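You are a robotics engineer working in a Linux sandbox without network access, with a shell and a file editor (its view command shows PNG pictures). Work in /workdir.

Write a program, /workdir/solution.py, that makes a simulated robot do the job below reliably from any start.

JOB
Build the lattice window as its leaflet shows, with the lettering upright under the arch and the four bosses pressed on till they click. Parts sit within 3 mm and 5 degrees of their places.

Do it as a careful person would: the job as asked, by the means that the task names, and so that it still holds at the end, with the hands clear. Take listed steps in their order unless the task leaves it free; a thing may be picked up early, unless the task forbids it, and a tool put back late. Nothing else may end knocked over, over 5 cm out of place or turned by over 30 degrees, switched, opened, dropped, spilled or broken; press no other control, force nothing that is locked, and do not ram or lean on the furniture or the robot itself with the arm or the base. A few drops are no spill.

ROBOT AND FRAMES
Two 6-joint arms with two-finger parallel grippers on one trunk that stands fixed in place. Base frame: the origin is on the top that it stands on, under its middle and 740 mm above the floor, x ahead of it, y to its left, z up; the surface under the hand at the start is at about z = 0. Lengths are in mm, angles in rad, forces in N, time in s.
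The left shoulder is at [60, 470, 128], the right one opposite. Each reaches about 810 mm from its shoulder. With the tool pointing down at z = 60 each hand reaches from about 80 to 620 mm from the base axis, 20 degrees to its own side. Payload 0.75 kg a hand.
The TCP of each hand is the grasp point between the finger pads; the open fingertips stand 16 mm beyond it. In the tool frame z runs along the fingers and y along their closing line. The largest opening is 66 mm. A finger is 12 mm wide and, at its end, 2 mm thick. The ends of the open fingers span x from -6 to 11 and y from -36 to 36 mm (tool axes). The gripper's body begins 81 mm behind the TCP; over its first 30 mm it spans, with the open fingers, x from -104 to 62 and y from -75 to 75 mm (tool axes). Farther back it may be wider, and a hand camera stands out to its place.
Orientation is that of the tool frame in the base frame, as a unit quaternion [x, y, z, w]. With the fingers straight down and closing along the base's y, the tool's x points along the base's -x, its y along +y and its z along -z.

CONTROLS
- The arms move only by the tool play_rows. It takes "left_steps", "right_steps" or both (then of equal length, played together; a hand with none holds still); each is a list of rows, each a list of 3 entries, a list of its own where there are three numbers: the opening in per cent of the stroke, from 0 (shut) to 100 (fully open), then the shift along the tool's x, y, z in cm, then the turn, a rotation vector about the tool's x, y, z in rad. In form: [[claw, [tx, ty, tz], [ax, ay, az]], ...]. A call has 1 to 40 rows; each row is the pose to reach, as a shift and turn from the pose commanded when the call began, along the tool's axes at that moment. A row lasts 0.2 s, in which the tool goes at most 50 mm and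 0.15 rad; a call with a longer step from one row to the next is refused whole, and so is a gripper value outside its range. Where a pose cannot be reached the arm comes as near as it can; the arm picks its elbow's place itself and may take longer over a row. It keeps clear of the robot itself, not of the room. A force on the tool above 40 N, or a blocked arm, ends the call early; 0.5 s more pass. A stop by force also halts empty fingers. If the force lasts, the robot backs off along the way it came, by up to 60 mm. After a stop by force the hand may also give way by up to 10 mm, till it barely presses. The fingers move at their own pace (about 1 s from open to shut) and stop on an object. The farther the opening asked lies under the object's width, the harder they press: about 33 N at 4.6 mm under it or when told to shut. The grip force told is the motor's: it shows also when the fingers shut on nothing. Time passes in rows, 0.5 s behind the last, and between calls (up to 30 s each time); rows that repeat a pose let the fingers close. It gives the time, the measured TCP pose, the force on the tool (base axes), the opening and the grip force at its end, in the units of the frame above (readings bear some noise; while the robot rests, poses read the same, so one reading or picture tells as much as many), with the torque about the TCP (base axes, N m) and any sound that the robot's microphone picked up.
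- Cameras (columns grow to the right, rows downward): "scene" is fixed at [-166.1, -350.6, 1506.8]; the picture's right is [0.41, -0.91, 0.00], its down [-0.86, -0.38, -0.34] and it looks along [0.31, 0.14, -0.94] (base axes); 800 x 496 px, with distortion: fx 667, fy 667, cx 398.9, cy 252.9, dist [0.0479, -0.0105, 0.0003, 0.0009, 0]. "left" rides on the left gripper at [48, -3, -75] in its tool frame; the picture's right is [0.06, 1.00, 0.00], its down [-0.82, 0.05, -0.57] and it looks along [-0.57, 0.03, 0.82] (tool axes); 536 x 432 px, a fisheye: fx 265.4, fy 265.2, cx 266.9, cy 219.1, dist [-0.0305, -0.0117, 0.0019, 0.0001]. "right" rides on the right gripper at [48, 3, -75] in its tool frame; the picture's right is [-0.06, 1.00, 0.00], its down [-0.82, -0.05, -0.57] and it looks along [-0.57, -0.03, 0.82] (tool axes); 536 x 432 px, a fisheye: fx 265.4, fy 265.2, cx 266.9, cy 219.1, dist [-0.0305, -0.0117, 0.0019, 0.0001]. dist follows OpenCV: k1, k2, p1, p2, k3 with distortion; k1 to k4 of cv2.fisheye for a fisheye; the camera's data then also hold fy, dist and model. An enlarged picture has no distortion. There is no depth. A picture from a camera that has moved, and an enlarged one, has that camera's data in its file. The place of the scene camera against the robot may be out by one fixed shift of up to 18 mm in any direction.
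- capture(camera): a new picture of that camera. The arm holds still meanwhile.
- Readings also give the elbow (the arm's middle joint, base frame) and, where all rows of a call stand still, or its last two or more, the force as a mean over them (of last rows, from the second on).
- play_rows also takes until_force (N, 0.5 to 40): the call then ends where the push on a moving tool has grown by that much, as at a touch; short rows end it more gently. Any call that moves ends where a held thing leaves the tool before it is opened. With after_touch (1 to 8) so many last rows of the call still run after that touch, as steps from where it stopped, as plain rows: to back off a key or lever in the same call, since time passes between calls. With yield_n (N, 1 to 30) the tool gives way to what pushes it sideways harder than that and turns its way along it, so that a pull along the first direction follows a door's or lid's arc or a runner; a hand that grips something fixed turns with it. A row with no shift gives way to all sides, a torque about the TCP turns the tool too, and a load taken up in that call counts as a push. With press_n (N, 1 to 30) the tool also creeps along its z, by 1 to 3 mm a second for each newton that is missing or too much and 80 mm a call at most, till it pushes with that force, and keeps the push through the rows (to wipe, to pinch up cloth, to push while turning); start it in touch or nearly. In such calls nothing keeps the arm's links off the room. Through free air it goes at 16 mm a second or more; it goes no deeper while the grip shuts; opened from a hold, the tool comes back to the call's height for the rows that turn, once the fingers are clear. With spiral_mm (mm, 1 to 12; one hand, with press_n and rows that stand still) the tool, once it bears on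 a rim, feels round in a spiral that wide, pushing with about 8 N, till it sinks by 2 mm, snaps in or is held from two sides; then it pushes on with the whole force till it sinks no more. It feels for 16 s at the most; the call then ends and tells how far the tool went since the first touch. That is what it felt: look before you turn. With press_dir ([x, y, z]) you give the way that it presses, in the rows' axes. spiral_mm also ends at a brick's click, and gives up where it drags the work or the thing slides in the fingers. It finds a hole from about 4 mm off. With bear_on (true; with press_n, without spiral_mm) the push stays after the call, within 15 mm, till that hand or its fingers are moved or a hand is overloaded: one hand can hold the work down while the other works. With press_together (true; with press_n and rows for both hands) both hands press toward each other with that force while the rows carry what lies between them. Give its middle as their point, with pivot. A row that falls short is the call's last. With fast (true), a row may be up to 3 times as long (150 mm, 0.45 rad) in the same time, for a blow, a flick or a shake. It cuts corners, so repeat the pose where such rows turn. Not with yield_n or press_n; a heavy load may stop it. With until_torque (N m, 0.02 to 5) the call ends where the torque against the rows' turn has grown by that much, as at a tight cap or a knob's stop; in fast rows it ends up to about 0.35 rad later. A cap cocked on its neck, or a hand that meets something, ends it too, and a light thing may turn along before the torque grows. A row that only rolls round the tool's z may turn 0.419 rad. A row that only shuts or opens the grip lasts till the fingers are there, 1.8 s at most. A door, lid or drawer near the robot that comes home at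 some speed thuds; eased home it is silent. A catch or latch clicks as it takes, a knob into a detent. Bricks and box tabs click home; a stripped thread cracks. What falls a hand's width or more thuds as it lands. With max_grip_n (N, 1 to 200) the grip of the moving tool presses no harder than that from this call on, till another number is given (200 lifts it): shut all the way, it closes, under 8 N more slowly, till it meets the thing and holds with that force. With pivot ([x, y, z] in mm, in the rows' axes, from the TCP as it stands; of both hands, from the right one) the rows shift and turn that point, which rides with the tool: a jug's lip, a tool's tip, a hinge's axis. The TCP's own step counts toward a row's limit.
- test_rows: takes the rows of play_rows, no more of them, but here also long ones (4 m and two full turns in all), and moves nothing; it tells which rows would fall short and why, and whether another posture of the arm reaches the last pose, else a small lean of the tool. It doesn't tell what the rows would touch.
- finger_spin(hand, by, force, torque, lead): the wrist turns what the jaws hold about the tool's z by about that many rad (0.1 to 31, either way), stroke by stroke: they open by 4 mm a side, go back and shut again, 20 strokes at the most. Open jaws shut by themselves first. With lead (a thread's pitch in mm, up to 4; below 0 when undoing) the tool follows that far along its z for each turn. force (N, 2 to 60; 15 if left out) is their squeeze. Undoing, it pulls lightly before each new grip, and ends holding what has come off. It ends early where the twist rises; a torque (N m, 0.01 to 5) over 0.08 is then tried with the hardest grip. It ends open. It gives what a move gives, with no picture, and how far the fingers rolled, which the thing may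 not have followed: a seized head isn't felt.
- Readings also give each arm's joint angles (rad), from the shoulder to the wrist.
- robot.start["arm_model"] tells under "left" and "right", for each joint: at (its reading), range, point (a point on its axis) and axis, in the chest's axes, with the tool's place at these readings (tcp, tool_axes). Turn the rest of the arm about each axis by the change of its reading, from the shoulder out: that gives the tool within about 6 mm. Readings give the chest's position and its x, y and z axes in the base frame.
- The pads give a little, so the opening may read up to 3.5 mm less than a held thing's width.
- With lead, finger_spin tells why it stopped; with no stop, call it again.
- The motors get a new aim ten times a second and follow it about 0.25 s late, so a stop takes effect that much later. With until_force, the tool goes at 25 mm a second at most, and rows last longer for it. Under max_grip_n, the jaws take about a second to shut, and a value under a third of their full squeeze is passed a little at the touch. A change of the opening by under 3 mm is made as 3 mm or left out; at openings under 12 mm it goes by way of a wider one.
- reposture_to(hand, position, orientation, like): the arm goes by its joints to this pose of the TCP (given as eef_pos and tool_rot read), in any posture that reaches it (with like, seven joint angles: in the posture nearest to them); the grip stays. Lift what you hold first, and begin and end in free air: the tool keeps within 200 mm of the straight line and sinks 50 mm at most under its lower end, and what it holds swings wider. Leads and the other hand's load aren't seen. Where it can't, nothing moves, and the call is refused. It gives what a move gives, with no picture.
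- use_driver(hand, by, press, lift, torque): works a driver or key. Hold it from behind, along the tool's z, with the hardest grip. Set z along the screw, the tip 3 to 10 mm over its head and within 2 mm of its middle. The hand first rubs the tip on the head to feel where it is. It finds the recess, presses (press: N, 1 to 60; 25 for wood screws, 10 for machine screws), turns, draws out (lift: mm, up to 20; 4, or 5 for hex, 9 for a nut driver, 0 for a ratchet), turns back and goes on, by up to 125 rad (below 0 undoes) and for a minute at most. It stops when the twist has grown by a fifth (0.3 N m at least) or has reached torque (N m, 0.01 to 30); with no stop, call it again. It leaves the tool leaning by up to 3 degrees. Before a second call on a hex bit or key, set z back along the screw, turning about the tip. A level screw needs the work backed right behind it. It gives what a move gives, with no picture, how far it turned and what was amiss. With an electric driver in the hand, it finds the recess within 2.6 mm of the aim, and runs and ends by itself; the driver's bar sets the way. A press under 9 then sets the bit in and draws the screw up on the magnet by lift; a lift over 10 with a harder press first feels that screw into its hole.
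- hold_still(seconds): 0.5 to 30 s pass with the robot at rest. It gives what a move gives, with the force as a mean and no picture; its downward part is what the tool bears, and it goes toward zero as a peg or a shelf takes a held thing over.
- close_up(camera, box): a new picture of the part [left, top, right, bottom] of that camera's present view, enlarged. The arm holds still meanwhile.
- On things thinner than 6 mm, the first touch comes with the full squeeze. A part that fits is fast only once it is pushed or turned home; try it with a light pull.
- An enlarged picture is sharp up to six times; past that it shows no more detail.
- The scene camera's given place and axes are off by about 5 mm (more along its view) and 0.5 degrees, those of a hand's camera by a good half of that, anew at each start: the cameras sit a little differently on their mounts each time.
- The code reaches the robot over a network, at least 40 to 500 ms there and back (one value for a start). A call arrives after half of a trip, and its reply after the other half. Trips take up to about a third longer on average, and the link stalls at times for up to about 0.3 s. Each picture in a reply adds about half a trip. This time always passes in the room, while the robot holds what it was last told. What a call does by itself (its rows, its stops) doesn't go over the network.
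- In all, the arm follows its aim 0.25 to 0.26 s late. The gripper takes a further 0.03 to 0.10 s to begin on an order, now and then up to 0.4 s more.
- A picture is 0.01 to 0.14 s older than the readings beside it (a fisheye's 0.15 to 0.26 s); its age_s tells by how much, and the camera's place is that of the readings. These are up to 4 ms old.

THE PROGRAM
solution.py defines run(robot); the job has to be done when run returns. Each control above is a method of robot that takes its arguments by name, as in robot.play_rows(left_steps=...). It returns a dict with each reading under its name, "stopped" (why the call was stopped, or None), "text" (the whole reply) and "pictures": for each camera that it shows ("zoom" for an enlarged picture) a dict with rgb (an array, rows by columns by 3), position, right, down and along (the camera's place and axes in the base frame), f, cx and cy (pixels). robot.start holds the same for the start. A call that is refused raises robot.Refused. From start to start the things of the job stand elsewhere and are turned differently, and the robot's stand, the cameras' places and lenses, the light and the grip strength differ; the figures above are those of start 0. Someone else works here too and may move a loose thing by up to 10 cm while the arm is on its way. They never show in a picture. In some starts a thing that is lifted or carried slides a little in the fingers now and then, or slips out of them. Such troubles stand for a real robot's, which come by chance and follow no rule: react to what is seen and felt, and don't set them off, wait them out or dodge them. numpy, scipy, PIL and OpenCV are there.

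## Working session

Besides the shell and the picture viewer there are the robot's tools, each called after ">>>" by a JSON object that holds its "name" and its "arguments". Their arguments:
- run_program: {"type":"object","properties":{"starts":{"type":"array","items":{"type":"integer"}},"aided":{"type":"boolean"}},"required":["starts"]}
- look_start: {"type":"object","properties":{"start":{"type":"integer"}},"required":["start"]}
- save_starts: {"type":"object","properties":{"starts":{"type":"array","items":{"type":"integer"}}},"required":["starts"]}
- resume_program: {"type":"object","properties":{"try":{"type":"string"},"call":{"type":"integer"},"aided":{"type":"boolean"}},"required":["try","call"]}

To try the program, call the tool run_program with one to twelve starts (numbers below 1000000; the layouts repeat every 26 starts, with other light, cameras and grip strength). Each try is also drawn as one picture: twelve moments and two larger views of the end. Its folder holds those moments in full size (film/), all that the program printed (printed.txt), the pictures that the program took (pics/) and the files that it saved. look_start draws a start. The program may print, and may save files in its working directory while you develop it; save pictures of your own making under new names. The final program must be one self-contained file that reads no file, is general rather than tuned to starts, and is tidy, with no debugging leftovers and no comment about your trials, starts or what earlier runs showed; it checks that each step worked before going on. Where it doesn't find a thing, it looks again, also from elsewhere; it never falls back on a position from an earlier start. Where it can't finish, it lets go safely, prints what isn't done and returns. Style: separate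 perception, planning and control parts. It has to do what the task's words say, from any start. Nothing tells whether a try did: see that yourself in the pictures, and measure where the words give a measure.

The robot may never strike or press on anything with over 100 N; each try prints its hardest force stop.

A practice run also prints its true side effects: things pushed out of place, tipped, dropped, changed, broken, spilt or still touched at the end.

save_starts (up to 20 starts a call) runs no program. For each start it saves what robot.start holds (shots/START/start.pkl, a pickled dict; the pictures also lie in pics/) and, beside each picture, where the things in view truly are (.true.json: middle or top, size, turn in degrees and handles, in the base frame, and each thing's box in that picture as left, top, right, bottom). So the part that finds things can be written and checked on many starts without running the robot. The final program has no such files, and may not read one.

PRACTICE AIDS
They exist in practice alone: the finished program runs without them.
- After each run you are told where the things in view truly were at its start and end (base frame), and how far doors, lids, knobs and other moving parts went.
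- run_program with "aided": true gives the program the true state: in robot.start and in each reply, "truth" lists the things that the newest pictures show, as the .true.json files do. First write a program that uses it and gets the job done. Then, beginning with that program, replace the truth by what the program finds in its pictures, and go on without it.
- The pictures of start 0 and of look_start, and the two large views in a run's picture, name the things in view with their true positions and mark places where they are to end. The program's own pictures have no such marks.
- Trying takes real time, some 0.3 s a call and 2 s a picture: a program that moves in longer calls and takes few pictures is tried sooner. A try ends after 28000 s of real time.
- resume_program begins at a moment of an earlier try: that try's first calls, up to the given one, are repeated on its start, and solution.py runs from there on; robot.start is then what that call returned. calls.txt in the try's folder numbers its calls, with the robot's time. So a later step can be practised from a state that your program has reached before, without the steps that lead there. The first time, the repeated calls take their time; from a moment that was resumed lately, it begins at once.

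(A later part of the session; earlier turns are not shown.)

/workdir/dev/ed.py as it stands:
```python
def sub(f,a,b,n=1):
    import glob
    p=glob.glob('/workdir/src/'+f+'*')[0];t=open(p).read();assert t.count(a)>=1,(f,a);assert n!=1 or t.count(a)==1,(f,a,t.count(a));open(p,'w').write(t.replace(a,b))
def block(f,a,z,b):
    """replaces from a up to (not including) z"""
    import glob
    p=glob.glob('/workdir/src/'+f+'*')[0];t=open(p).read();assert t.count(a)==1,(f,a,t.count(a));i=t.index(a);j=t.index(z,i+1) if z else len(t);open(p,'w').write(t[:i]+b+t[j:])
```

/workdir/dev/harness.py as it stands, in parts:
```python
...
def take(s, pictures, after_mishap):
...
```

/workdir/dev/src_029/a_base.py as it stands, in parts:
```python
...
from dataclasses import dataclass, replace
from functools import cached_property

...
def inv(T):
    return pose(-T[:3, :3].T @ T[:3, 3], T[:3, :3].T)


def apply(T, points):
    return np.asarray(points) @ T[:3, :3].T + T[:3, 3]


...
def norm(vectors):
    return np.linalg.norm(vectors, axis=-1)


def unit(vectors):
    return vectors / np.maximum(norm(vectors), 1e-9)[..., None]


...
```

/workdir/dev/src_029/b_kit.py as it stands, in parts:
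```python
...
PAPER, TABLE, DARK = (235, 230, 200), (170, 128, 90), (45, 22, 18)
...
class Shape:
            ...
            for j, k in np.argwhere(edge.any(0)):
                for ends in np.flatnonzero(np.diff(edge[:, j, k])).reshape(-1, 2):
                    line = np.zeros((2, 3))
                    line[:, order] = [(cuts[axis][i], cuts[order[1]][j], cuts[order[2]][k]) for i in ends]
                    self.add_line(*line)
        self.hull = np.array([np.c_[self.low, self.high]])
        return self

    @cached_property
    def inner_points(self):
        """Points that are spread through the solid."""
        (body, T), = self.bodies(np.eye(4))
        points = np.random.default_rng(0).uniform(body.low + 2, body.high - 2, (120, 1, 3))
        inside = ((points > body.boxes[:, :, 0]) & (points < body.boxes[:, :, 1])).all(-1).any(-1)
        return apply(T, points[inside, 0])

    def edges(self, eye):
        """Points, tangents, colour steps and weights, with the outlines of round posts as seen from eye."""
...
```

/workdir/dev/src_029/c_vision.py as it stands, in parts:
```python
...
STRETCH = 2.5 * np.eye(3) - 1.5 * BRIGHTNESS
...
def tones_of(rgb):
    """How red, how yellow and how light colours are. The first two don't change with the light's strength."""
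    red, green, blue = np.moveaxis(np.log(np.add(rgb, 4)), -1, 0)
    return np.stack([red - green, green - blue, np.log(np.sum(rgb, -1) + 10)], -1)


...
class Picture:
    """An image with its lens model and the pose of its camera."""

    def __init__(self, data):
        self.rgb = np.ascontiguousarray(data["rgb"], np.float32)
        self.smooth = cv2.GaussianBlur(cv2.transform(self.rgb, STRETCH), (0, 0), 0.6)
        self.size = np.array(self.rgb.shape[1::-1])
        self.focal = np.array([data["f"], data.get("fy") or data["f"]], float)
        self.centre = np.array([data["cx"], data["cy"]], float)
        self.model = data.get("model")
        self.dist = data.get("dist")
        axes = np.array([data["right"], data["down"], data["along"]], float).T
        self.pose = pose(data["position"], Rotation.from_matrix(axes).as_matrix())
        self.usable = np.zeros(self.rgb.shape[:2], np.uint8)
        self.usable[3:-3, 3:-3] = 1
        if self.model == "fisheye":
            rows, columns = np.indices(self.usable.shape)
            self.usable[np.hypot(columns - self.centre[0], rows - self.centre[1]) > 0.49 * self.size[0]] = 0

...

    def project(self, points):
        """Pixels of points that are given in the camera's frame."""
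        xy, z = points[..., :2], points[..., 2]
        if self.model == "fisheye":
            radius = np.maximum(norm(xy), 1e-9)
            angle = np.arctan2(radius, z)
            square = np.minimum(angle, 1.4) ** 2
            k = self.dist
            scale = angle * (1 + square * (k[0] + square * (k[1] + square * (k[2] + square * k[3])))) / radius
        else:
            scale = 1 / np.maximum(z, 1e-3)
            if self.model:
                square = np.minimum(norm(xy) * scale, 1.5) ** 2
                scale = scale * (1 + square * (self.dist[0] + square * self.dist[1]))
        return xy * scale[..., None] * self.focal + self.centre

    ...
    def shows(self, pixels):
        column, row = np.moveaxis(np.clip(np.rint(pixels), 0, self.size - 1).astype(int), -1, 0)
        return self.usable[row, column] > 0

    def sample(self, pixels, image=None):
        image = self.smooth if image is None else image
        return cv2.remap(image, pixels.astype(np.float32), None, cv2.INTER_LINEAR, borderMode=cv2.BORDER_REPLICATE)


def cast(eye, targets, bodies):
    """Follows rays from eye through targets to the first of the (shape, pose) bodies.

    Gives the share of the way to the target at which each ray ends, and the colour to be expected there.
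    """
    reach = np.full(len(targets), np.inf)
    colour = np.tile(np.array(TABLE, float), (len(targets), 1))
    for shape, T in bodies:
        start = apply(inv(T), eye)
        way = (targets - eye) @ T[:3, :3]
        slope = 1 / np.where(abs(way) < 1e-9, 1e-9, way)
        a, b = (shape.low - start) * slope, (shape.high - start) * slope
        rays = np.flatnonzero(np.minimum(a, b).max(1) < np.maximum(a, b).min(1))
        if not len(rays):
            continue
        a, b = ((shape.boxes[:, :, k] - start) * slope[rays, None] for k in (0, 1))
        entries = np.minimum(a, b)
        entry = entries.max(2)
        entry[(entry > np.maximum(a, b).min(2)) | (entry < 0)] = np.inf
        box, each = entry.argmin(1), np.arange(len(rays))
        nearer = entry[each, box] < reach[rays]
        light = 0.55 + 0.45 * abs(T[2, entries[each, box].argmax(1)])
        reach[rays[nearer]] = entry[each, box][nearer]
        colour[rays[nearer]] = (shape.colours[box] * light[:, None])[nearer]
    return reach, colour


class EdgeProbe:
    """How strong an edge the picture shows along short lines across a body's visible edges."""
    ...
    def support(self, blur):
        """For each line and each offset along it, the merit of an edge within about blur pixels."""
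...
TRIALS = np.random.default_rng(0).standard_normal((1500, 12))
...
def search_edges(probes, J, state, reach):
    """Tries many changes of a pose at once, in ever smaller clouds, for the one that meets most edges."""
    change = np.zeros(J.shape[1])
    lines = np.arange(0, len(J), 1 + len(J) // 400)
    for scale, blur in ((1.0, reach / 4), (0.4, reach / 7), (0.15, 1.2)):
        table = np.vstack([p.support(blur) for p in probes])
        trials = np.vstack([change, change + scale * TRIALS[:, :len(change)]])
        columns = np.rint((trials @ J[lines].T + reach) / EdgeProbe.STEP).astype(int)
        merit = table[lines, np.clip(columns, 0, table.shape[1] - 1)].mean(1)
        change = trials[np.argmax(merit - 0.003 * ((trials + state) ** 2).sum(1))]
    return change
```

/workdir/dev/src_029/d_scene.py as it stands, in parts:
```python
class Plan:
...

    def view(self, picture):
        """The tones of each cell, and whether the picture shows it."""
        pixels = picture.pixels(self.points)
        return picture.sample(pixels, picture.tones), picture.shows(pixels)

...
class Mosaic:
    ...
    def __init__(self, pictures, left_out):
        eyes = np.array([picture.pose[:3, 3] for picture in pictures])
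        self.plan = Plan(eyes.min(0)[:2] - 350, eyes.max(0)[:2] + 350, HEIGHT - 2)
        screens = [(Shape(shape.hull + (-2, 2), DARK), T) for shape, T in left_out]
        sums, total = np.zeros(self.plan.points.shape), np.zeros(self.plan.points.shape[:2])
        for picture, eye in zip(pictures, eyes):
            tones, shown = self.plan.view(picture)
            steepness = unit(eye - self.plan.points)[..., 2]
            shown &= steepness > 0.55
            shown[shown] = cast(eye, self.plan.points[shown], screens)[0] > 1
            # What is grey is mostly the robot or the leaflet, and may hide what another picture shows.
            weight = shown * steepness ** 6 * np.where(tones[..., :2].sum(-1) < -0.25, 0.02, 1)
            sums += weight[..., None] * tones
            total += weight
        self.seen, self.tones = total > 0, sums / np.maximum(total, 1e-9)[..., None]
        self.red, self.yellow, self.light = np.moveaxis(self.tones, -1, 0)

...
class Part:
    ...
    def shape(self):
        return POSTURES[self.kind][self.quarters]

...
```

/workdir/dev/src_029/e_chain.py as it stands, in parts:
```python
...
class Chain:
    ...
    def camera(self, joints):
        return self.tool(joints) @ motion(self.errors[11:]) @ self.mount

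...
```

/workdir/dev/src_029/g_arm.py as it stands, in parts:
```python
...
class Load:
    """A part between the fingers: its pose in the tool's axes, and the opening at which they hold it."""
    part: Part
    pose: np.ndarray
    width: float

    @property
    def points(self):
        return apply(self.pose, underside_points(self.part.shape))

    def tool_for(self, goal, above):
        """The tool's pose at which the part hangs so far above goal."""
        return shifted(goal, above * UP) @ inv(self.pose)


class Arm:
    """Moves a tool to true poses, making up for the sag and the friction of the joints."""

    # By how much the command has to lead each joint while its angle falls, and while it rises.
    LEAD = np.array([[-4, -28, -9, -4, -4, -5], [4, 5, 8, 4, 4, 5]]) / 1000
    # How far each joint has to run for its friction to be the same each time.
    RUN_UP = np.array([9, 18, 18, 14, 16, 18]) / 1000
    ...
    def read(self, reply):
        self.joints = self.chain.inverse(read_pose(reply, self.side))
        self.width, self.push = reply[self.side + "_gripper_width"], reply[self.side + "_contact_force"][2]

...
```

>>> {"name": "run_program", "arguments": {"starts": [52,53,54,55,56,57,58,59,60,61,62,63]}}

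```text
start 52: the program ran to its end; ended at 1374 s after 712 calls; force stops 0; side effects: none; picture: runs/029_start52/film.png
truly, at the start (base frame, mm): long lattice bar middle [141.0, 124.0, 8.0], turned 99.0 degrees; long lattice bar middle [235.0, 265.0, 8.0], turned -63.0 degrees; long lattice bar middle [316.0, 143.0, 8.0], turned 90.0 degrees; flowered lattice bar middle [265.0, -320.0, 8.0], turned 11.0 degrees; flowered lattice bar middle [123.0, -134.0, 8.0], turned 155.0 degrees; flowered lattice bar middle [480.0, -147.0, 8.0], turned -107.0 degrees; flowered lattice bar middle [270.0, -408.0, 8.0], turned -2.0 degrees; window jamb middle [294.0, -473.0, 8.0], turned -6.0 degrees; window jamb middle [198.0, -631.0, 8.0], turned -63.0 degrees; window sill middle [383.0, 245.0, 8.0], turned 92.0 degrees; arched lintel middle [448.0, 253.0, 8.0], turned -88.0 degrees; corner boss middle [552.0, -470.0, 8.0], turned 141.0 degrees; corner boss middle [349.0, -619.0, 8.0], turned -49.0 degrees; corner boss middle [390.0, -332.0, 8.0], turned -71.0 degrees; corner boss middle [456.0, -566.0, 8.0], turned -36.0 degrees; window frame middle [320.0, -100.0, 24.0], turned -90.0 degrees
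truly, at the end (base frame, mm): long lattice bar middle [357.0, -100.0, 14.0], turned 90.0 degrees; long lattice bar middle [319.0, -100.0, 14.0], turned -90.0 degrees; long lattice bar middle [281.0, -100.0, 14.0], turned 90.0 degrees; flowered lattice bar middle [319.0, -157.0, 14.0], turned 0.0 degrees; flowered lattice bar middle [319.0, -119.0, 14.0], turned 0.0 degrees; flowered lattice bar middle [319.0, -43.0, 14.0], turned -180.0 degrees; flowered lattice bar middle [319.0, -81.0, 14.0], turned 0.0 degrees; window jamb middle [318.0, -203.0, 30.0], turned 0.0 degrees; window jamb middle [319.0, 3.0, 30.0], turned 0.0 degrees; window sill middle [235.0, -100.0, 30.0], turned -90.0 degrees; arched lintel middle [416.0, -100.0, 30.0], turned -90.0 degrees; corner boss middle [236.0, 3.0, 47.0], turned -134.0 degrees; corner boss middle [404.0, 3.0, 47.0], turned 30.0 degrees; corner boss middle [403.0, -203.0, 47.0], turned -37.0 degrees; corner boss middle [235.0, -203.0, 47.0], turned 21.0 degrees; window frame middle [319.0, -100.0, 24.0], turned -90.0 degrees
The window is built.

start 53: the program did not end by itself; ended at 129 s after 72 calls; force stops 0; side effects: none; picture: runs/029_start53/film.png
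truly, at the start (base frame, mm): long lattice bar middle [282.0, 280.0, 8.0], turned 77.0 degrees; long lattice bar middle [81.0, 201.0, 8.0], turned -82.0 degrees; long lattice bar middle [154.0, 266.0, 8.0], turned -108.0 degrees; flowered lattice bar middle [479.0, -382.0, 8.0], turned 42.0 degrees; flowered lattice bar middle [156.0, 46.0, 8.0], turned 85.0 degrees; flowered lattice bar middle [247.0, -205.0, 8.0], turned -176.0 degrees; flowered lattice bar middle [255.0, -382.0, 8.0], turned -156.0 degrees; window jamb middle [189.0, -155.0, 8.0], turned 4.0 degrees; window jamb middle [277.0, -535.0, 8.0], turned -34.0 degrees; window sill middle [378.0, 333.0, 8.0], turned -89.0 degrees; arched lintel middle [459.0, 355.0, 8.0], turned -90.0 degrees; corner boss middle [471.0, 6.0, 8.0], turned -5.0 degrees; corner boss middle [464.0, -122.0, 8.0], turned -153.0 degrees; corner boss middle [314.0, -254.0, 8.0], turned -6.0 degrees; corner boss middle [455.0, -477.0, 8.0], turned 64.0 degrees; window frame middle [320.0, 0.0, 24.0], turned -90.0 degrees
truly, at the end (base frame, mm): long lattice bar middle [282.0, 280.0, 8.0], turned 77.0 degrees; long lattice bar middle [81.0, 201.0, 8.0], turned -82.0 degrees; long lattice bar middle [154.0, 266.0, 8.0], turned -108.0 degrees; flowered lattice bar middle [479.0, -382.0, 8.0], turned 42.0 degrees; flowered lattice bar middle [156.0, 46.0, 8.0], turned 85.0 degrees; flowered lattice bar middle [247.0, -205.0, 8.0], turned -176.0 degrees; flowered lattice bar middle [255.0, -382.0, 8.0], turned -156.0 degrees; window jamb middle [189.0, -155.0, 8.0], turned 4.0 degrees; window jamb middle [277.0, -535.0, 8.0], turned -34.0 degrees; window sill middle [378.0, 333.0, 8.0], turned -89.0 degrees; arched lintel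 middle [459.0, 355.0, 8.0], turned -90.0 degrees; corner boss middle [471.0, 6.0, 8.0], turned -5.0 degrees; corner boss middle [464.0, -122.0, 8.0], turned -153.0 degrees; corner boss middle [314.0, -254.0, 8.0], turned -6.0 degrees; corner boss middle [455.0, -477.0, 8.0], turned 64.0 degrees; window frame middle [320.0, 0.0, 24.0], turned -90.0 degrees

start 54: the program ran to its end; ended at 1237 s after 691 calls; force stops 0; side effects: none; picture: runs/029_start54/film.png
truly, at the start (base frame, mm): long lattice bar middle [45.0, 137.0, 8.0], turned 156.0 degrees; long lattice bar middle [189.0, 341.0, 8.0], turned -112.0 degrees; long lattice bar middle [264.0, 382.0, 8.0], turned -84.0 degrees; flowered lattice bar middle [216.0, -131.0, 8.0], turned 13.0 degrees; flowered lattice bar middle [510.0, -271.0, 8.0], turned -17.0 degrees; flowered lattice bar middle [301.0, -481.0, 8.0], turned -142.0 degrees; flowered lattice bar middle [190.0, -244.0, 8.0], turned -174.0 degrees; window jamb middle [257.0, -346.0, 8.0], turned 1.0 degrees; window jamb middle [284.0, -389.0, 8.0], turned 0.0 degrees; window sill middle [328.0, 360.0, 8.0], turned -90.0 degrees; arched lintel middle [397.0, 366.0, 8.0], turned -88.0 degrees; corner boss middle [396.0, -118.0, 8.0], turned -32.0 degrees; corner boss middle [407.0, -24.0, 8.0], turned 83.0 degrees; corner boss middle [411.0, -452.0, 8.0], turned 21.0 degrees; corner boss middle [345.0, -189.0, 8.0], turned 6.0 degrees; window frame middle [270.0, 50.0, 24.0], turned -90.0 degrees
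truly, at the end (base frame, mm): long lattice bar middle [308.0, 51.0, 14.0], turned 90.0 degrees; long lattice bar middle [270.0, 51.0, 14.0], turned -90.0 degrees; long lattice bar middle [232.0, 51.0, 14.0], turned -90.0 degrees; flowered lattice bar middle [270.0, 32.0, 14.0], turned 0.0 degrees; flowered lattice bar middle [270.0, 70.0, 14.0], turned 0.0 degrees; flowered lattice bar middle [271.0, -6.0, 14.0], turned -180.0 degrees; flowered lattice bar middle [269.0, 108.0, 14.0], turned 0.0 degrees; window jamb middle [269.0, 153.0, 30.0], turned -180.0 degrees; window jamb middle [270.0, -52.0, 30.0], turned 0.0 degrees; window sill middle [186.0, 50.0, 30.0], turned -90.0 degrees; arched lintel middle [366.0, 51.0, 30.0], turned -90.0 degrees; corner boss middle [186.0, 154.0, 47.0], turned -22.0 degrees; corner boss middle [354.0, 154.0, 47.0], turned 114.0 degrees; corner boss middle [186.0, -52.0, 47.0], turned 91.0 degrees; corner boss middle [354.0, -52.0, 47.0], turned 12.0 degrees
The window is built.

start 55: the program ran to its end; ended at 1328 s after 704 calls; force stops 0; side effects: none; picture: runs/029_start55/film.png
truly, at the start (base frame, mm): long lattice bar middle [290.0, 256.0, 8.0], turned 93.0 degrees; long lattice bar middle [244.0, 227.0, 8.0], turned -90.0 degrees; long lattice bar middle [107.0, 71.0, 8.0], turned -82.0 degrees; flowered lattice bar middle [115.0, -167.0, 8.0], turned -118.0 degrees; flowered lattice bar middle [195.0, -285.0, 8.0], turned 5.0 degrees; flowered lattice bar middle [229.0, -400.0, 8.0], turned 6.0 degrees; flowered lattice bar middle [571.0, -475.0, 8.0], turned 89.0 degrees; window jamb middle [334.0, -480.0, 8.0], turned -11.0 degrees; window jamb middle [291.0, -588.0, 8.0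], turned -161.0 degrees; window sill middle [347.0, 342.0, 8.0], turned 83.0 degrees; arched lintel middle [507.0, 269.0, 8.0], turned -129.0 degrees; corner boss middle [430.0, -343.0, 8.0], turned -110.0 degrees; corner boss middle [472.0, -159.0, 8.0], turned 54.0 degrees; corner boss middle [490.0, -495.0, 8.0], turned 86.0 degrees; corner boss middle [486.0, -542.0, 8.0], turned -173.0 degrees; window frame middle [320.0, -100.0, 24.0], turned -90.0 degrees
truly, at the end (base frame, mm): long lattice bar middle [283.0, -99.0, 14.0], turned 90.0 degrees; long lattice bar middle [321.0, -99.0, 14.0], turned -90.0 degrees; long lattice bar middle [359.0, -99.0, 14.0], turned -90.0 degrees; flowered lattice bar middle [321.0, -118.0, 14.0], turned 180.0 degrees; flowered lattice bar middle [321.0, -42.0, 14.0], turned 0.0 degrees; flowered lattice bar middle [321.0, -81.0, 14.0], turned 0.0 degrees; flowered lattice bar middle [320.0, -156.0, 14.0], turned 0.0 degrees; window jamb middle [321.0, 4.0, 30.0], turned 0.0 degrees; window jamb middle [321.0, -202.0, 30.0], turned -180.0 degrees; window sill middle [236.0, -100.0, 30.0], turned -90.0 degrees; arched lintel middle [417.0, -99.0, 30.0], turned -90.0 degrees; corner boss middle [405.0, 3.0, 47.0], turned -66.0 degrees; corner boss middle [236.0, -202.0, 47.0], turned -29.0 degrees; corner boss middle [404.0, -203.0, 47.0], turned 112.0 degrees; corner boss middle [237.0, 4.0, 47.0], turned -108.0 degrees; window frame middle [320.0, -99.0, 24.0], turned -90.0 degrees
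The window is built.

start 56: the program ran to its end; ended at 1438 s after 722 calls; force stops 0; side effects: none; picture: runs/029_start56/film.png
truly, at the start (base frame, mm): long lattice bar middle [130.0, 274.0, 8.0], turned -102.0 degrees; long lattice bar middle [278.0, 266.0, 8.0], turned 92.0 degrees; long lattice bar middle [213.0, 239.0, 8.0], turned -89.0 degrees; flowered lattice bar middle [305.0, -190.0, 8.0], turned 0.0 degrees; flowered lattice bar middle [263.0, -241.0, 8.0], turned 9.0 degrees; flowered lattice bar middle [357.0, -298.0, 8.0], turned 1.0 degrees; flowered lattice bar middle [183.0, -339.0, 8.0], turned -7.0 degrees; window jamb middle [437.0, -415.0, 8.0], turned -23.0 degrees; window jamb middle [300.0, -550.0, 8.0], turned 163.0 degrees; window sill middle [365.0, 329.0, 8.0], turned -90.0 degrees; arched lintel middle [453.0, 293.0, 8.0], turned -93.0 degrees; corner boss middle [357.0, -156.0, 8.0], turned -5.0 degrees; corner boss middle [649.0, -302.0, 8.0], turned 158.0 degrees; corner boss middle [427.0, -166.0, 8.0], turned 88.0 degrees; corner boss middle [187.0, -121.0, 8.0], turned 111.0 degrees; window frame middle [320.0, 0.0, 24.0], turned -90.0 degrees
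truly, at the end (base frame, mm): long lattice bar middle [284.0, -1.0, 14.0], turned -90.0 degrees; long lattice bar middle [359.0, -1.0, 14.0], turned 90.0 degrees; long lattice bar middle [321.0, -1.0, 14.0], turned -90.0 degrees; flowered lattice bar middle [321.0, -58.0, 14.0], turned 0.0 degrees; flowered lattice bar middle [322.0, 18.0, 14.0], turned 0.0 degrees; flowered lattice bar middle [322.0, 56.0, 14.0], turned 0.0 degrees; flowered lattice bar middle [322.0, -20.0, 14.0], turned 0.0 degrees; window jamb middle [322.0, 102.0, 30.0], turned 180.0 degrees; window jamb middle [322.0, -104.0, 30.0], turned 180.0 degrees; window sill middle [238.0, -1.0, 30.0], turned -90.0 degrees; arched lintel middle [418.0, -2.0, 30.0], turned -90.0 degrees; corner boss middle [405.0, -104.0, 47.0], turned 4.0 degrees; corner boss middle [237.0, 102.0, 47.0], turned -133.0 degrees; corner boss middle [237.0, -104.0, 47.0], turned -157.0 degrees; corner boss middle [405.0, 102.0, 47.0], turned 158.0 degrees
Trying again, since the long bar is not where it was.
The window is built.

start 57: the program ran to its end; ended at 1370 s after 757 calls; force stops 0; side effects: none; picture: runs/029_start57/film.png
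truly, at the start (base frame, mm): long lattice bar middle [138.0, 104.0, 8.0], turned 76.0 degrees; long lattice bar middle [231.0, 525.0, 8.0], turned 117.0 degrees; long lattice bar middle [311.0, 366.0, 8.0], turned 86.0 degrees; flowered lattice bar middle [300.0, -88.0, 8.0], turned -7.0 degrees; flowered lattice bar middle [302.0, -182.0, 8.0], turned 166.0 degrees; flowered lattice bar middle [74.0, -64.0, 8.0], turned -87.0 degrees; flowered lattice bar middle [415.0, -126.0, 8.0], turned 95.0 degrees; window jamb middle [291.0, -257.0, 8.0], turned 3.0 degrees; window jamb middle [219.0, -365.0, 8.0], turned -17.0 degrees; window sill middle [378.0, 410.0, 8.0], turned -90.0 degrees; arched lintel middle [439.0, 444.0, 8.0], turned -88.0 degrees; corner boss middle [475.0, 80.0, 8.0], turned -148.0 degrees; corner boss middle [374.0, -406.0, 8.0], turned -64.0 degrees; corner boss middle [458.0, -55.0, 8.0], turned 97.0 degrees; corner boss middle [602.0, -222.0, 8.0], turned -56.0 degrees; window frame middle [320.0, 100.0, 24.0], turned -90.0 degrees
truly, at the end (base frame, mm): long lattice bar middle [320.0, 100.0, 14.0], turned 90.0 degrees; long lattice bar middle [358.0, 101.0, 14.0], turned 90.0 degrees; long lattice bar middle [282.0, 100.0, 14.0], turned 90.0 degrees; flowered lattice bar middle [319.0, 157.0, 14.0], turned 0.0 degrees; flowered lattice bar middle [319.0, 43.0, 14.0], turned 0.0 degrees; flowered lattice bar middle [319.0, 120.0, 14.0], turned 0.0 degrees; flowered lattice bar middle [320.0, 81.0, 14.0], turned -180.0 degrees; window jamb middle [319.0, -3.0, 30.0], turned 0.0 degrees; window jamb middle [319.0, 203.0, 30.0], turned -180.0 degrees; window sill middle [235.0, 99.0, 30.0], turned -90.0 degrees; arched lintel middle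 [416.0, 100.0, 30.0], turned -90.0 degrees; corner boss middle [403.0, 204.0, 47.0], turned -22.0 degrees; corner boss middle [236.0, -3.0, 47.0], turned 0.0 degrees; corner boss middle [404.0, -2.0, 47.0], turned 85.0 degrees; corner boss middle [235.0, 203.0, 47.0], turned -177.0 degrees; window frame middle [320.0, 100.0, 24.0], turned -90.0 degrees
The window is built.

start 58: the program did not end by itself; ended at 135 s after 72 calls; force stops 0; side effects: none; picture: runs/029_start58/film.png
truly, at the start (base frame, mm): long lattice bar middle [237.0, 395.0, 8.0], turned -91.0 degrees; long lattice bar middle [289.0, 371.0, 8.0], turned 77.0 degrees; long lattice bar middle [123.0, 269.0, 8.0], turned 46.0 degrees; flowered lattice bar middle [316.0, -50.0, 8.0], turned -3.0 degrees; flowered lattice bar middle [226.0, -105.0, 8.0], turned 14.0 degrees; flowered lattice bar middle [293.0, -278.0, 8.0], turned -175.0 degrees; flowered lattice bar middle [302.0, -448.0, 8.0], turned -28.0 degrees; window jamb middle [482.0, -397.0, 8.0], turned -94.0 degrees; window jamb middle [299.0, -342.0, 8.0], turned 8.0 degrees; window sill middle [389.0, 441.0, 8.0], turned -84.0 degrees; arched lintel middle [539.0, 449.0, 8.0], turned -114.0 degrees; corner boss middle [454.0, 45.0, 8.0], turned -154.0 degrees; corner boss middle [477.0, -190.0, 8.0], turned 104.0 degrees; corner boss middle [539.0, -197.0, 8.0], turned -74.0 degrees; corner boss middle [424.0, -94.0, 8.0], turned -135.0 degrees; window frame middle [320.0, 100.0, 24.0], turned -90.0 degrees
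truly, at the end (base frame, mm): long lattice bar middle [237.0, 395.0, 8.0], turned -91.0 degrees; long lattice bar middle [289.0, 371.0, 8.0], turned 77.0 degrees; long lattice bar middle [123.0, 269.0, 8.0], turned 46.0 degrees; flowered lattice bar middle [316.0, -50.0, 8.0], turned -3.0 degrees; flowered lattice bar middle [226.0, -105.0, 8.0], turned 14.0 degrees; flowered lattice bar middle [293.0, -278.0, 8.0], turned -175.0 degrees; flowered lattice bar middle [302.0, -448.0, 8.0], turned -28.0 degrees; window jamb middle [482.0, -397.0, 8.0], turned -94.0 degrees; window jamb middle [299.0, -342.0, 8.0], turned 8.0 degrees; window sill middle [389.0, 441.0, 8.0], turned -84.0 degrees; arched lintel middle [539.0, 449.0, 8.0], turned -114.0 degrees; corner boss middle [454.0, 45.0, 8.0], turned -154.0 degrees; corner boss middle [477.0, -190.0, 8.0], turned 104.0 degrees; corner boss middle [539.0, -197.0, 8.0], turned -74.0 degrees; corner boss middle [424.0, -94.0, 8.0], turned -135.0 degrees; window frame middle [320.0, 100.0, 24.0], turned -90.0 degrees

start 59: the program ran to its end; ended at 1246 s after 679 calls; force stops 0; side effects: none; picture: runs/029_start59/film.png
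truly, at the start (base frame, mm): long lattice bar middle [133.0, 190.0, 8.0], turned -99.0 degrees; long lattice bar middle [240.0, 400.0, 8.0], turned 98.0 degrees; long lattice bar middle [293.0, 289.0, 8.0], turned -95.0 degrees; flowered lattice bar middle [276.0, -509.0, 8.0], turned -29.0 degrees; flowered lattice bar middle [329.0, -240.0, 8.0], turned 5.0 degrees; flowered lattice bar middle [566.0, -435.0, 8.0], turned 98.0 degrees; flowered lattice bar middle [381.0, -166.0, 8.0], turned 4.0 degrees; window jamb middle [295.0, -405.0, 8.0], turned -10.0 degrees; window jamb middle [302.0, -295.0, 8.0], turned 7.0 degrees; window sill middle [381.0, 343.0, 8.0], turned -88.0 degrees; arched lintel middle [444.0, 383.0, 8.0], turned -90.0 degrees; corner boss middle [515.0, -236.0, 8.0], turned -73.0 degrees; corner boss middle [452.0, -30.0, 8.0], turned -63.0 degrees; corner boss middle [123.0, -213.0, 8.0], turned 165.0 degrees; corner boss middle [507.0, -285.0, 8.0], turned -70.0 degrees; window frame middle [320.0, 0.0, 24.0], turned -90.0 degrees
truly, at the end (base frame, mm): long lattice bar middle [282.0, 0.0, 14.0], turned -89.0 degrees; long lattice bar middle [358.0, 0.0, 14.0], turned 91.0 degrees; long lattice bar middle [320.0, 0.0, 14.0], turned -90.0 degrees; flowered lattice bar middle [321.0, -19.0, 14.0], turned 0.0 degrees; flowered lattice bar middle [321.0, -57.0, 14.0], turned 1.0 degrees; flowered lattice bar middle [320.0, 58.0, 14.0], turned 0.0 degrees; flowered lattice bar middle [320.0, 19.0, 14.0], turned 0.0 degrees; window jamb middle [320.0, -103.0, 30.0], turned 1.0 degrees; window jamb middle [320.0, 103.0, 30.0], turned -179.0 degrees; window sill middle [237.0, -1.0, 30.0], turned -90.0 degrees; arched lintel middle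 [416.0, 1.0, 30.0], turned -90.0 degrees; corner boss middle [404.0, 104.0, 47.0], turned -23.0 degrees; corner boss middle [236.0, 103.0, 47.0], turned -92.0 degrees; corner boss middle [405.0, -102.0, 47.0], turned 136.0 degrees; corner boss middle [237.0, -103.0, 47.0], turned -22.0 degrees
The window is built.

start 60: the program ran to its end; ended at 1374 s after 705 calls; force stops 0; side effects: none; picture: runs/029_start60/film.png
truly, at the start (base frame, mm): long lattice bar middle [178.0, 281.0, 8.0], turned -151.0 degrees; long lattice bar middle [115.0, 44.0, 8.0], turned 64.0 degrees; long lattice bar middle [309.0, 170.0, 8.0], turned -80.0 degrees; flowered lattice bar middle [314.0, -253.0, 8.0], turned 6.0 degrees; flowered lattice bar middle [167.0, -345.0, 8.0], turned -178.0 degrees; flowered lattice bar middle [305.0, -399.0, 8.0], turned 2.0 degrees; flowered lattice bar middle [477.0, -374.0, 8.0], turned 93.0 degrees; window jamb middle [402.0, -649.0, 8.0], turned -10.0 degrees; window jamb middle [322.0, -512.0, 8.0], turned -31.0 degrees; window sill middle [368.0, 199.0, 8.0], turned -91.0 degrees; arched lintel middle [435.0, 202.0, 8.0], turned -90.0 degrees; corner boss middle [539.0, -410.0, 8.0], turned 47.0 degrees; corner boss middle [438.0, -261.0, 8.0], turned 22.0 degrees; corner boss middle [478.0, -203.0, 8.0], turned 96.0 degrees; corner boss middle [568.0, -492.0, 8.0], turned -23.0 degrees; window frame middle [320.0, -100.0, 24.0], turned -90.0 degrees
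truly, at the end (base frame, mm): long lattice bar middle [282.0, -100.0, 14.0], turned 90.0 degrees; long lattice bar middle [358.0, -100.0, 14.0], turned 90.0 degrees; long lattice bar middle [320.0, -100.0, 14.0], turned -90.0 degrees; flowered lattice bar middle [319.0, -157.0, 14.0], turned 0.0 degrees; flowered lattice bar middle [321.0, -43.0, 14.0], turned 0.0 degrees; flowered lattice bar middle [320.0, -82.0, 14.0], turned 0.0 degrees; flowered lattice bar middle [320.0, -119.0, 14.0], turned 0.0 degrees; window jamb middle [321.0, 3.0, 30.0], turned 0.0 degrees; window jamb middle [319.0, -203.0, 30.0], turned 0.0 degrees; window sill middle [235.0, -99.0, 30.0], turned -90.0 degrees; arched lintel middle [416.0, -100.0, 30.0], turned -91.0 degrees; corner boss middle [405.0, 2.0, 47.0], turned 67.0 degrees; corner boss middle [237.0, 4.0, 47.0], turned 45.0 degrees; corner boss middle [403.0, -204.0, 47.0], turned -48.0 degrees; corner boss middle [235.0, -202.0, 47.0], turned 22.0 degrees; window frame middle [320.0, -100.0, 24.0], turned -90.0 degrees
The window is built.

start 61: the program ran to its end; ended at 1372 s after 734 calls; force stops 0; side effects: none; picture: runs/029_start61/film.png
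truly, at the start (base frame, mm): long lattice bar middle [149.0, 298.0, 8.0], turned -123.0 degrees; long lattice bar middle [171.0, 69.0, 8.0], turned 74.0 degrees; long lattice bar middle [283.0, 299.0, 8.0], turned -72.0 degrees; flowered lattice bar middle [441.0, -237.0, 8.0], turned 70.0 degrees; flowered lattice bar middle [277.0, -150.0, 8.0], turned 6.0 degrees; flowered lattice bar middle [292.0, -283.0, 8.0], turned -7.0 degrees; flowered lattice bar middle [305.0, -328.0, 8.0], turned 0.0 degrees; window jamb middle [295.0, -383.0, 8.0], turned 13.0 degrees; window jamb middle [335.0, -541.0, 8.0], turned 30.0 degrees; window sill middle [401.0, 311.0, 8.0], turned -90.0 degrees; arched lintel middle [468.0, 297.0, 8.0], turned -94.0 degrees; corner boss middle [537.0, -328.0, 8.0], turned -34.0 degrees; corner boss middle [461.0, -373.0, 8.0], turned -169.0 degrees; corner boss middle [219.0, -201.0, 8.0], turned -7.0 degrees; window frame middle [320.0, 0.0, 24.0], turned -90.0 degrees; window leaflet middle [646.0, -39.0, 133.0], turned -84.0 degrees
truly, at the end (base frame, mm): long lattice bar middle [321.0, 1.0, 14.0], turned -90.0 degrees; long lattice bar middle [359.0, 1.0, 14.0], turned 90.0 degrees; long lattice bar middle [283.0, 1.0, 14.0], turned -90.0 degrees; flowered lattice bar middle [321.0, 21.0, 14.0], turned 0.0 degrees; flowered lattice bar middle [321.0, 58.0, 14.0], turned 180.0 degrees; flowered lattice bar middle [321.0, -56.0, 14.0], turned 0.0 degrees; flowered lattice bar middle [321.0, -18.0, 14.0], turned 0.0 degrees; window jamb middle [321.0, -102.0, 30.0], turned 0.0 degrees; window jamb middle [321.0, 105.0, 30.0], turned -180.0 degrees; window sill middle [237.0, 2.0, 30.0], turned -90.0 degrees; arched lintel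 middle [417.0, 2.0, 30.0], turned -90.0 degrees; corner boss middle [237.0, 104.0, 47.0], turned 47.0 degrees; corner boss middle [405.0, 104.0, 47.0], turned 110.0 degrees; corner boss middle [237.0, -102.0, 47.0], turned -136.0 degrees; corner boss middle [405.0, -102.0, 47.0], turned -33.0 degrees
Trying again, since the flowered bar is not where it was.
The window is built.

start 62: the program ran to its end; ended at 1289 s after 709 calls; force stops 0; side effects: none; picture: runs/029_start62/film.png
truly, at the start (base frame, mm): long lattice bar middle [326.0, 361.0, 8.0], turned -89.0 degrees; long lattice bar middle [89.0, 176.0, 8.0], turned 90.0 degrees; long lattice bar middle [148.0, 144.0, 8.0], turned -95.0 degrees; flowered lattice bar middle [147.0, -173.0, 8.0], turned 15.0 degrees; flowered lattice bar middle [333.0, -195.0, 8.0], turned -7.0 degrees; flowered lattice bar middle [288.0, -281.0, 8.0], turned 18.0 degrees; flowered lattice bar middle [577.0, -352.0, 8.0], turned 127.0 degrees; window jamb middle [336.0, -379.0, 8.0], turned -3.0 degrees; window jamb middle [281.0, -436.0, 8.0], turned -4.0 degrees; window sill middle [247.0, 404.0, 8.0], turned 86.0 degrees; arched lintel middle [398.0, 362.0, 8.0], turned -98.0 degrees; corner boss middle [464.0, -152.0, 8.0], turned 99.0 degrees; corner boss middle [355.0, -499.0, 8.0], turned 32.0 degrees; corner boss middle [322.0, -555.0, 8.0], turned 92.0 degrees; corner boss middle [444.0, -267.0, 8.0], turned -106.0 degrees; window frame middle [320.0, 0.0, 24.0], turned -90.0 degrees
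truly, at the end (base frame, mm): long lattice bar middle [282.0, 0.0, 14.0], turned -90.0 degrees; long lattice bar middle [358.0, 0.0, 14.0], turned 90.0 degrees; long lattice bar middle [320.0, 0.0, 14.0], turned -90.0 degrees; flowered lattice bar middle [321.0, 19.0, 14.0], turned 0.0 degrees; flowered lattice bar middle [320.0, -19.0, 14.0], turned 0.0 degrees; flowered lattice bar middle [320.0, 58.0, 14.0], turned 0.0 degrees; flowered lattice bar middle [320.0, -56.0, 14.0], turned 180.0 degrees; window jamb middle [320.0, -103.0, 30.0], turned 0.0 degrees; window jamb middle [320.0, 103.0, 30.0], turned -180.0 degrees; window sill middle [237.0, 0.0, 30.0], turned -90.0 degrees; arched lintel middle [416.0, 1.0, 30.0], turned -90.0 degrees; corner boss middle [405.0, 103.0, 47.0], turned -147.0 degrees; corner boss middle [405.0, -103.0, 47.0], turned 80.0 degrees; corner boss middle [237.0, -103.0, 47.0], turned 179.0 degrees; corner boss middle [237.0, 103.0, 47.0], turned -44.0 degrees
The window is built.

start 63: the program ran to its end; ended at 1292 s after 691 calls; force stops 0; side effects: none; picture: runs/029_start63/film.png
truly, at the start (base frame, mm): long lattice bar middle [256.0, 373.0, 8.0], turned -95.0 degrees; long lattice bar middle [87.0, 222.0, 8.0], turned 94.0 degrees; long lattice bar middle [336.0, 457.0, 8.0], turned 90.0 degrees; flowered lattice bar middle [489.0, 96.0, 8.0], turned 96.0 degrees; flowered lattice bar middle [211.0, -146.0, 8.0], turned -179.0 degrees; flowered lattice bar middle [398.0, -176.0, 8.0], turned -135.0 degrees; flowered lattice bar middle [392.0, -457.0, 8.0], turned -144.0 degrees; window jamb middle [322.0, -280.0, 8.0], turned 1.0 degrees; window jamb middle [199.0, -340.0, 8.0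], turned -8.0 degrees; window sill middle [413.0, 399.0, 8.0], turned -102.0 degrees; arched lintel middle [520.0, 406.0, 8.0], turned -88.0 degrees; corner boss middle [426.0, -80.0, 8.0], turned -125.0 degrees; corner boss middle [147.0, -27.0, 8.0], turned -144.0 degrees; corner boss middle [92.0, -25.0, 8.0], turned 83.0 degrees; corner boss middle [297.0, -67.0, 8.0], turned -112.0 degrees; window frame middle [320.0, 100.0, 24.0], turned -90.0 degrees
truly, at the end (base frame, mm): long lattice bar middle [357.0, 101.0, 14.0], turned -89.0 degrees; long lattice bar middle [281.0, 100.0, 14.0], turned 91.0 degrees; long lattice bar middle [319.0, 100.0, 14.0], turned 91.0 degrees; flowered lattice bar middle [319.0, 157.0, 14.0], turned -180.0 degrees; flowered lattice bar middle [319.0, 81.0, 14.0], turned 1.0 degrees; flowered lattice bar middle [319.0, 120.0, 14.0], turned 0.0 degrees; flowered lattice bar middle [321.0, 44.0, 14.0], turned -180.0 degrees; window jamb middle [321.0, -3.0, 30.0], turned 0.0 degrees; window jamb middle [319.0, 203.0, 30.0], turned -179.0 degrees; window sill middle [235.0, 99.0, 30.0], turned -90.0 degrees; arched lintel middle [416.0, 100.0, 30.0], turned -90.0 degrees; corner boss middle [237.0, -3.0, 47.0], turned -74.0 degrees; corner boss middle [235.0, 203.0, 47.0], turned -113.0 degrees; corner boss middle [405.0, -2.0, 47.0], turned 23.0 degrees; corner boss middle [403.0, 204.0, 47.0], turned -76.0 degrees; window frame middle [320.0, 100.0, 24.0], turned -90.0 degrees
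The window is built.
```

```bash
cd /workdir; for s in 53 58; do d=runs/029_start$s; ls -la --time-style=full-iso $d | cut -c24-; tail -3 $d/calls.txt | cut -c1-200; cat $d/printed.txt; tail -14 $d/notes.txt; ls -la --time-style=full-iso $d/own | grep stock| cut -c24-; done; free -m; nproc; python3 - <<'E'
import glob,os
for d in sorted(glob.glob('/workdir/runs/029*')):
    fs=sorted((os.path.getmtime(f),os.path.basename(f)) for f in glob.glob(d+'/own/*'))
    g=sorted(((round(b[0]-a[0]),a[1]) for a,b in zip(fs,fs[1:])),reverse=True)[:3];print(d[-2:],round(fs[-1][0]-fs[0][0]),g)
E
```

```text
nt    4096 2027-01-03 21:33:14.896638294 +0000 .
nt    4096 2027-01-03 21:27:39.804624160 +0000 ..
nt    1382 1970-01-01 00:00:00.000000000 +0000 calls.txt
nt    4096 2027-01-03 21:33:14.140638262 +0000 film
nt 1625534 1970-01-01 00:00:00.000000000 +0000 film.png
nt    1081 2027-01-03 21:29:06.516627817 +0000 notes.txt
nt    4096 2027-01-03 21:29:24.564628579 +0000 own
nt    4096 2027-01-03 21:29:24.414135710 +0000 pics
nt       0 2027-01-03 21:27:39.969496656 +0000 printed.txt
nt  111404 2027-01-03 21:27:39.695611990 +0000 solution.py
70 126.1 s capture
71 129.3 s play_rows
72 129.4 s capture
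17   frame 0.72 972.35 [-0.1 0.3 0.2 -1.1 2.9 1. ]
19   frame 0.75 1044.50 [ 0.4 0. -0. -1.9 0.3 1.7]
21   frame 0.75 932.70 [ 0. 0.4 -0.5 0.2 -0.6 -0.8]
23   frame 0.72 818.55 [-0.1 0. -0.2 1.2 0.3 -2.7]
40   frame 0.77 1081.60 [ -7.4 -4.9 1.1 -12.1 12.6 -9. ]
42   frame 0.79 958.70 [ 1.3 -0.4 -0.2 -3.6 -4.5 1.7]
44   frame 0.76 968.10 [ 0.7 0.8 0. -3.6 -6.9 2.6]
46   frame 0.75 913.65 [-0. 0.3 -0.1 0.7 -2. 1.2]
48   frame 0.86 712.45 [ 0.3 -1.1 0.2 1.3 -4.5 -4. ]
50   frame 0.80 820.55 [-0.2 0.3 0.1 -0.5 0.3 -0.3]
52   frame 0.76 993.50 [ 0.3 0.3 0. 1.4 -0.1 -1. ]
54   frame 0.72 1013.20 [ 0.7 -0.2 0.5 2.9 -2.8 1.2]
56   frame 0.78 898.85 [-0.3 0.7 -0.1 1.6 1.1 0.7]
58   frame 0.75 943.75 [-0.2 -0. -0.1 -1.6 0.6 0.3]
t  15810 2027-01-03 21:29:24.568628579 +0000 stock72.pkl

nt    4096 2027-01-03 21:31:06.020632858 +0000 .
nt    4096 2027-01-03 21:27:39.804624160 +0000 ..
nt    1384 1970-01-01 00:00:00.000000000 +0000 calls.txt
nt    4096 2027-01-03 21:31:05.220632824 +0000 film
nt 1426398 1970-01-01 00:00:00.000000000 +0000 film.png
nt    1080 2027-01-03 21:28:53.300627260 +0000 notes.txt
nt    4096 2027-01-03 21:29:10.128627970 +0000 own
nt    4096 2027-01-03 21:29:09.935352624 +0000 pics
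nt       0 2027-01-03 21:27:24.614249523 +0000 printed.txt
nt  111404 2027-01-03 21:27:24.340983727 +0000 solution.py
70 131.4 s capture
71 134.7 s play_rows
72 134.8 s capture
17   frame 0.76 899.30 [ 0.6 -0.2 0.5 -1.6 -0.5 -0.3]
19   frame 0.76 931.35 [ 0. -0.6 0.6 -2.9 -1. 1.5]
21   frame 0.74 685.35 [-0.1 -0.3 -0.2 -2.2 0.4 1.8]
23   frame 0.72 665.20 [-0.2 0. 0.1 4.4 2.2 1.3]
40   frame 0.72 1129.55 [ 4.1 -3.9 -7.9 42.5 24.3 -5.4]
42   frame 0.76 938.85 [-3.3 4.5 0.5 2.7 -2.4 0.8]
44   frame 0.72 1009.10 [ 0.9 -1. 0.4 1.8 -6. -2.6]
46   frame 0.74 1018.00 [-0.2 -0.1 -0.2 -0.2 1.6 -0.1]
48   frame 0.82 856.80 [ 0.3 0.1 0.7 0.9 -5.2 -2.3]
50   frame 0.72 928.35 [0.4 0.8 1.4 1. 1.4 0.8]
52   frame 0.70 1047.05 [-0.5 -0.6 -0.1 1.6 2.2 1. ]
54   frame 0.68 1074.70 [-0.2 0.1 -0.1 2.3 -0.8 0.2]
56   frame 0.71 938.65 [-0.1 0.5 -0. 1.7 1.8 1.1]
58   frame 0.72 1004.80 [-0.3 0.1 0. 1.4 4.5 -0.7]
t  15810 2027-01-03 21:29:10.148627971 +0000 stock72.pkl
               total        used        free      shared  buff/cache   available
Mem:            3984         361        3030          13         828        3623
Swap:              0           0           0
2
52 1888 [(436, 'stock74.pkl'), (59, '579.png'), (44, '616.png')]
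53 99 [(6, '37.png'), (5, '23.png'), (4, '58.png')]
54 1726 [(468, 'stock72.pkl'), (44, '549.png'), (39, '593.png')]
55 1851 [(463, 'stock74.pkl'), (51, '526.png'), (46, '674.png')]
56 1958 [(355, 'stock72.pkl'), (96, '68.png'), (42, '665.png')]
57 1889 [(462, 'stock72.pkl'), (55, '630.png'), (53, '670.png')]
58 100 [(5, '37.png'), (5, '3.png'), (4, '58.png')]
59 1717 [(438, 'stock72.pkl'), (44, '588.png'), (42, '420.png')]
60 1911 [(471, 'stock74.pkl'), (51, '656.png'), (43, '602.png')]
61 2141 [(472, 'stock72.pkl'), (167, '652.png'), (155, '563.png')]
62 1928 [(472, 'stock72.pkl'), (132, '543.png'), (49, '623.png')]
63 1768 [(478, 'stock72.pkl'), (48, '580.png'), (40, '623.png')]
```

```bash
cd /workdir && cat > dev/p1.py <<'E'
exec(open('/workdir/dev/ed.py').read())
sub('a_base','from functools import cached_property','from functools import cached_property, lru_cache')
sub('a_base','''    return np.linalg.norm(vectors, axis=-1)
''','''    return np.sqrt(np.einsum("...i,...i", vectors, vectors))
''')
sub('c_vision','''    red, green, blue = np.moveaxis(np.log(np.add(rgb, 4)), -1, 0)
    return np.stack([red - green, green - blue, np.log(np.sum(rgb, -1) + 10)], -1)
''','''    red, green, blue = np.moveaxis(np.float32(rgb) + 4, -1, 0)
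    return np.log(np.stack([red / green, green / blue, red + green + blue], -1))
''')
sub('c_vision','''    """An image with its lens model and the pose of its camera."""
''','''    """An image with its lens model and the pose of its camera. Images made from it are large, so few are kept."""
''')
sub('c_vision','''        self.rgb = np.ascontiguousarray(data["rgb"], np.float32)
        self.smooth = cv2.GaussianBlur(cv2.transform(self.rgb, STRETCH), (0, 0), 0.6)
''','''        self.rgb = np.ascontiguousarray(data["rgb"])
''')
block('c_vision','''    @cached_property
    def tones''','    def project','''    @property
    @lru_cache(4)
    def smooth(self):
        return cv2.GaussianBlur(cv2.transform(np.float32(self.rgb), STRETCH), (0, 0), 0.6)

    @property
    @lru_cache(4)
    def tones(self):
        """How much redder, yellower and lighter than the bare table each pixel is."""
        tones = tones_of(cv2.GaussianBlur(np.float32(self.rgb), (0, 0), 0.8))
        some = tones[::3, ::3][self.usable[::3, ::3] > 0]
        wood = some[(abs(some - tones_of(TABLE)) < (0.17, 0.17, 0.8)).all(-1)]
        return tones - (np.median(wood, axis=0) if len(wood) > 500 else tones_of(TABLE))

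''')
sub('c_vision','''        image = self.smooth if image is None else image
''','''        image = self.smooth if image is None else np.asarray(image, np.float32)
''')
block('c_vision','''        start = apply(inv(T), eye)
        way = (targets''','''    return reach, colour''','''        start, way = apply(inv(T), eye), T[:3, :3].T @ ways
        slope = 1 / np.where(abs(way) < 1e-9, 1e-9, way)
        a, b = (shape.low - start)[:, None] * slope, (shape.high - start)[:, None] * slope
        rays = np.flatnonzero(np.minimum(a, b).max(0) < np.maximum(a, b).min(0))
        if not len(rays):
            continue
        slope = slope.take(rays, 1)[:, None]
        a, b = (np.ascontiguousarray((shape.boxes[:, :, k] - start).T)[..., None] * slope for k in (0, 1))
        entries = np.minimum(a, b)
        entry = entries.max(0)
        entry[(entry > np.maximum(a, b).min(0)) | (entry < 0)] = np.inf
        nearer = np.flatnonzero(entry.min(0) < reach[rays])
        box = entry[:, nearer].argmin(0)
        light = 0.55 + 0.45 * abs(T[2, entries[:, box, nearer].argmax(0)])
        reach[rays[nearer]], colour[rays[nearer]] = entry[box, nearer], shape.colours[box] * light[:, None]
''')
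sub('c_vision','''    reach = np.full(len(targets), np.inf)
''','''    reach, ways = np.full(len(targets), np.inf), (targets - eye).T
''')
block('c_vision','''        table = np.vstack([p.support(blur) for p in probes])''','''        change = trials[np.argmax''','''        table = np.vstack([p.support(blur) for p in probes])[lines]
        trials = np.vstack([change, change + scale * TRIALS[:, :len(change)]])
        columns = np.float32(J[lines] / EdgeProbe.STEP) @ np.float32(trials.T) + np.float32(reach / EdgeProbe.STEP + 0.5)
        merit = sum(row.take(picks, mode="clip") for row, picks in zip(table, columns.astype(np.int32))) / len(lines)
''')
sub('d_scene','''    def view(self, picture):
        """The tones of each cell, and whether the picture shows it."""
        pixels = picture.pixels(self.points)
''','''    def around(self, point, radius):
        """The slices of the grid that lie within this distance of a point."""
        middle = (point - self.points[0, 0])[:2] / self.CELL
        return tuple(slice(max(0, int(k - radius / self.CELL)), int(k + radius / self.CELL)) for k in middle)

    def view(self, picture, cells=...):
        """The tones of each cell, and whether the picture shows it."""
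        pixels = picture.pixels(self.points[cells])
''')
block('d_scene','''        sums, total = np.zeros(self.plan''','''        self.seen, self.tones''','''        sums, total = np.zeros(self.plan.points.shape, np.float32), np.zeros(self.plan.points.shape[:2], np.float32)
        for picture, eye in zip(pictures, eyes):
            cells = self.plan.around(eye, 1.5 * eye[2])
            tones, shown = self.plan.view(picture, cells)
            steepness = unit(eye - self.plan.points[cells])[..., 2]
            shown &= steepness > 0.55
            shown[shown] = cast(eye, self.plan.points[cells][shown], screens)[0] > 1
            # What is grey is mostly the robot or the leaflet, and may hide what another picture shows.
            weight = shown * steepness ** 6 * np.where(tones[..., 0] + tones[..., 1] < -0.25, 0.02, 1)
            sums[cells] += weight[..., None] * tones
            total[cells] += weight
''')
E
python3 dev/p1.py; cd dev; python3 t15.py 029_start53 72; cat ../src/g_arm.py | grep -n "rgb\|smooth\|tones"
```

```text
loaded 96
pics 20 126
float32 139
done 223 15 lo:85,77,74 fl:77,75,75,72 ja:75,73 si:87 li:85 bo:81,79,76,76
        1    0.001    0.001   18.853   18.853 d_scene.py:393(take_stock)
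       32    0.003    0.000   16.486    0.515 d_scene.py:114(parts)
       16    0.000    0.000   16.317    1.020 d_scene.py:130(identify)
       44    0.002    0.000   16.317    0.371 d_scene.py:136(best_of)
      290    0.026    0.000   16.286    0.056 d_scene.py:175(examine)
      580    0.314    0.001   15.477    0.027 c_vision.py:203(fit_pose)
     1160    1.469    0.001    7.021    0.006 c_vision.py:245(search_edges)
     3480    0.010    0.000    6.595    0.002 c_vision.py:213(<genexpr>)
     1740    1.041    0.001    6.586    0.004 c_vision.py:125(__init__)
     6960    1.034    0.000    4.611    0.001 {built-in method builtins.sum}
     4140    1.653    0.000    2.878    0.001 c_vision.py:94(cast)
  1094139    0.381    0.000    2.501    0.000 c_vision.py:253(<genexpr>)
        4    0.462    0.116    2.140    0.535 d_scene.py:48(__init__)
  1095743    2.136    0.000    2.136    0.000 {method 'take' of 'numpy.ndarray' objects}
     3480    0.562    0.000    1.722    0.000 c_vision.py:174(support)
    23994    0.027    0.000    1.518    0.000 c_vision.py:73(pixels)
    23994    0.840    0.000    1.087    0.000 c_vision.py:57(project)
     6960    0.478    0.000    1.075    0.000 c_vision.py:151(<genexpr>)
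     3480    1.014    0.000    1.014    0.000 {method 'reduceat' of 'numpy.ufunc' objects}
       80    0.001    0.000    1.003    0.013 d_scene.py:15(view)
     1740    0.044    0.000    0.967    0.001 c_vision.py:169(jacobian)
    56235    0.192    0.000    0.928    0.000 a_base.py:83(norm)
   133935    0.923    0.000    0.923    0.000 {method 'reduce' of 'numpy.ufunc' objects}
    12180    0.032    0.000    0.800    0.000 c_vision.py:165(travel)
```

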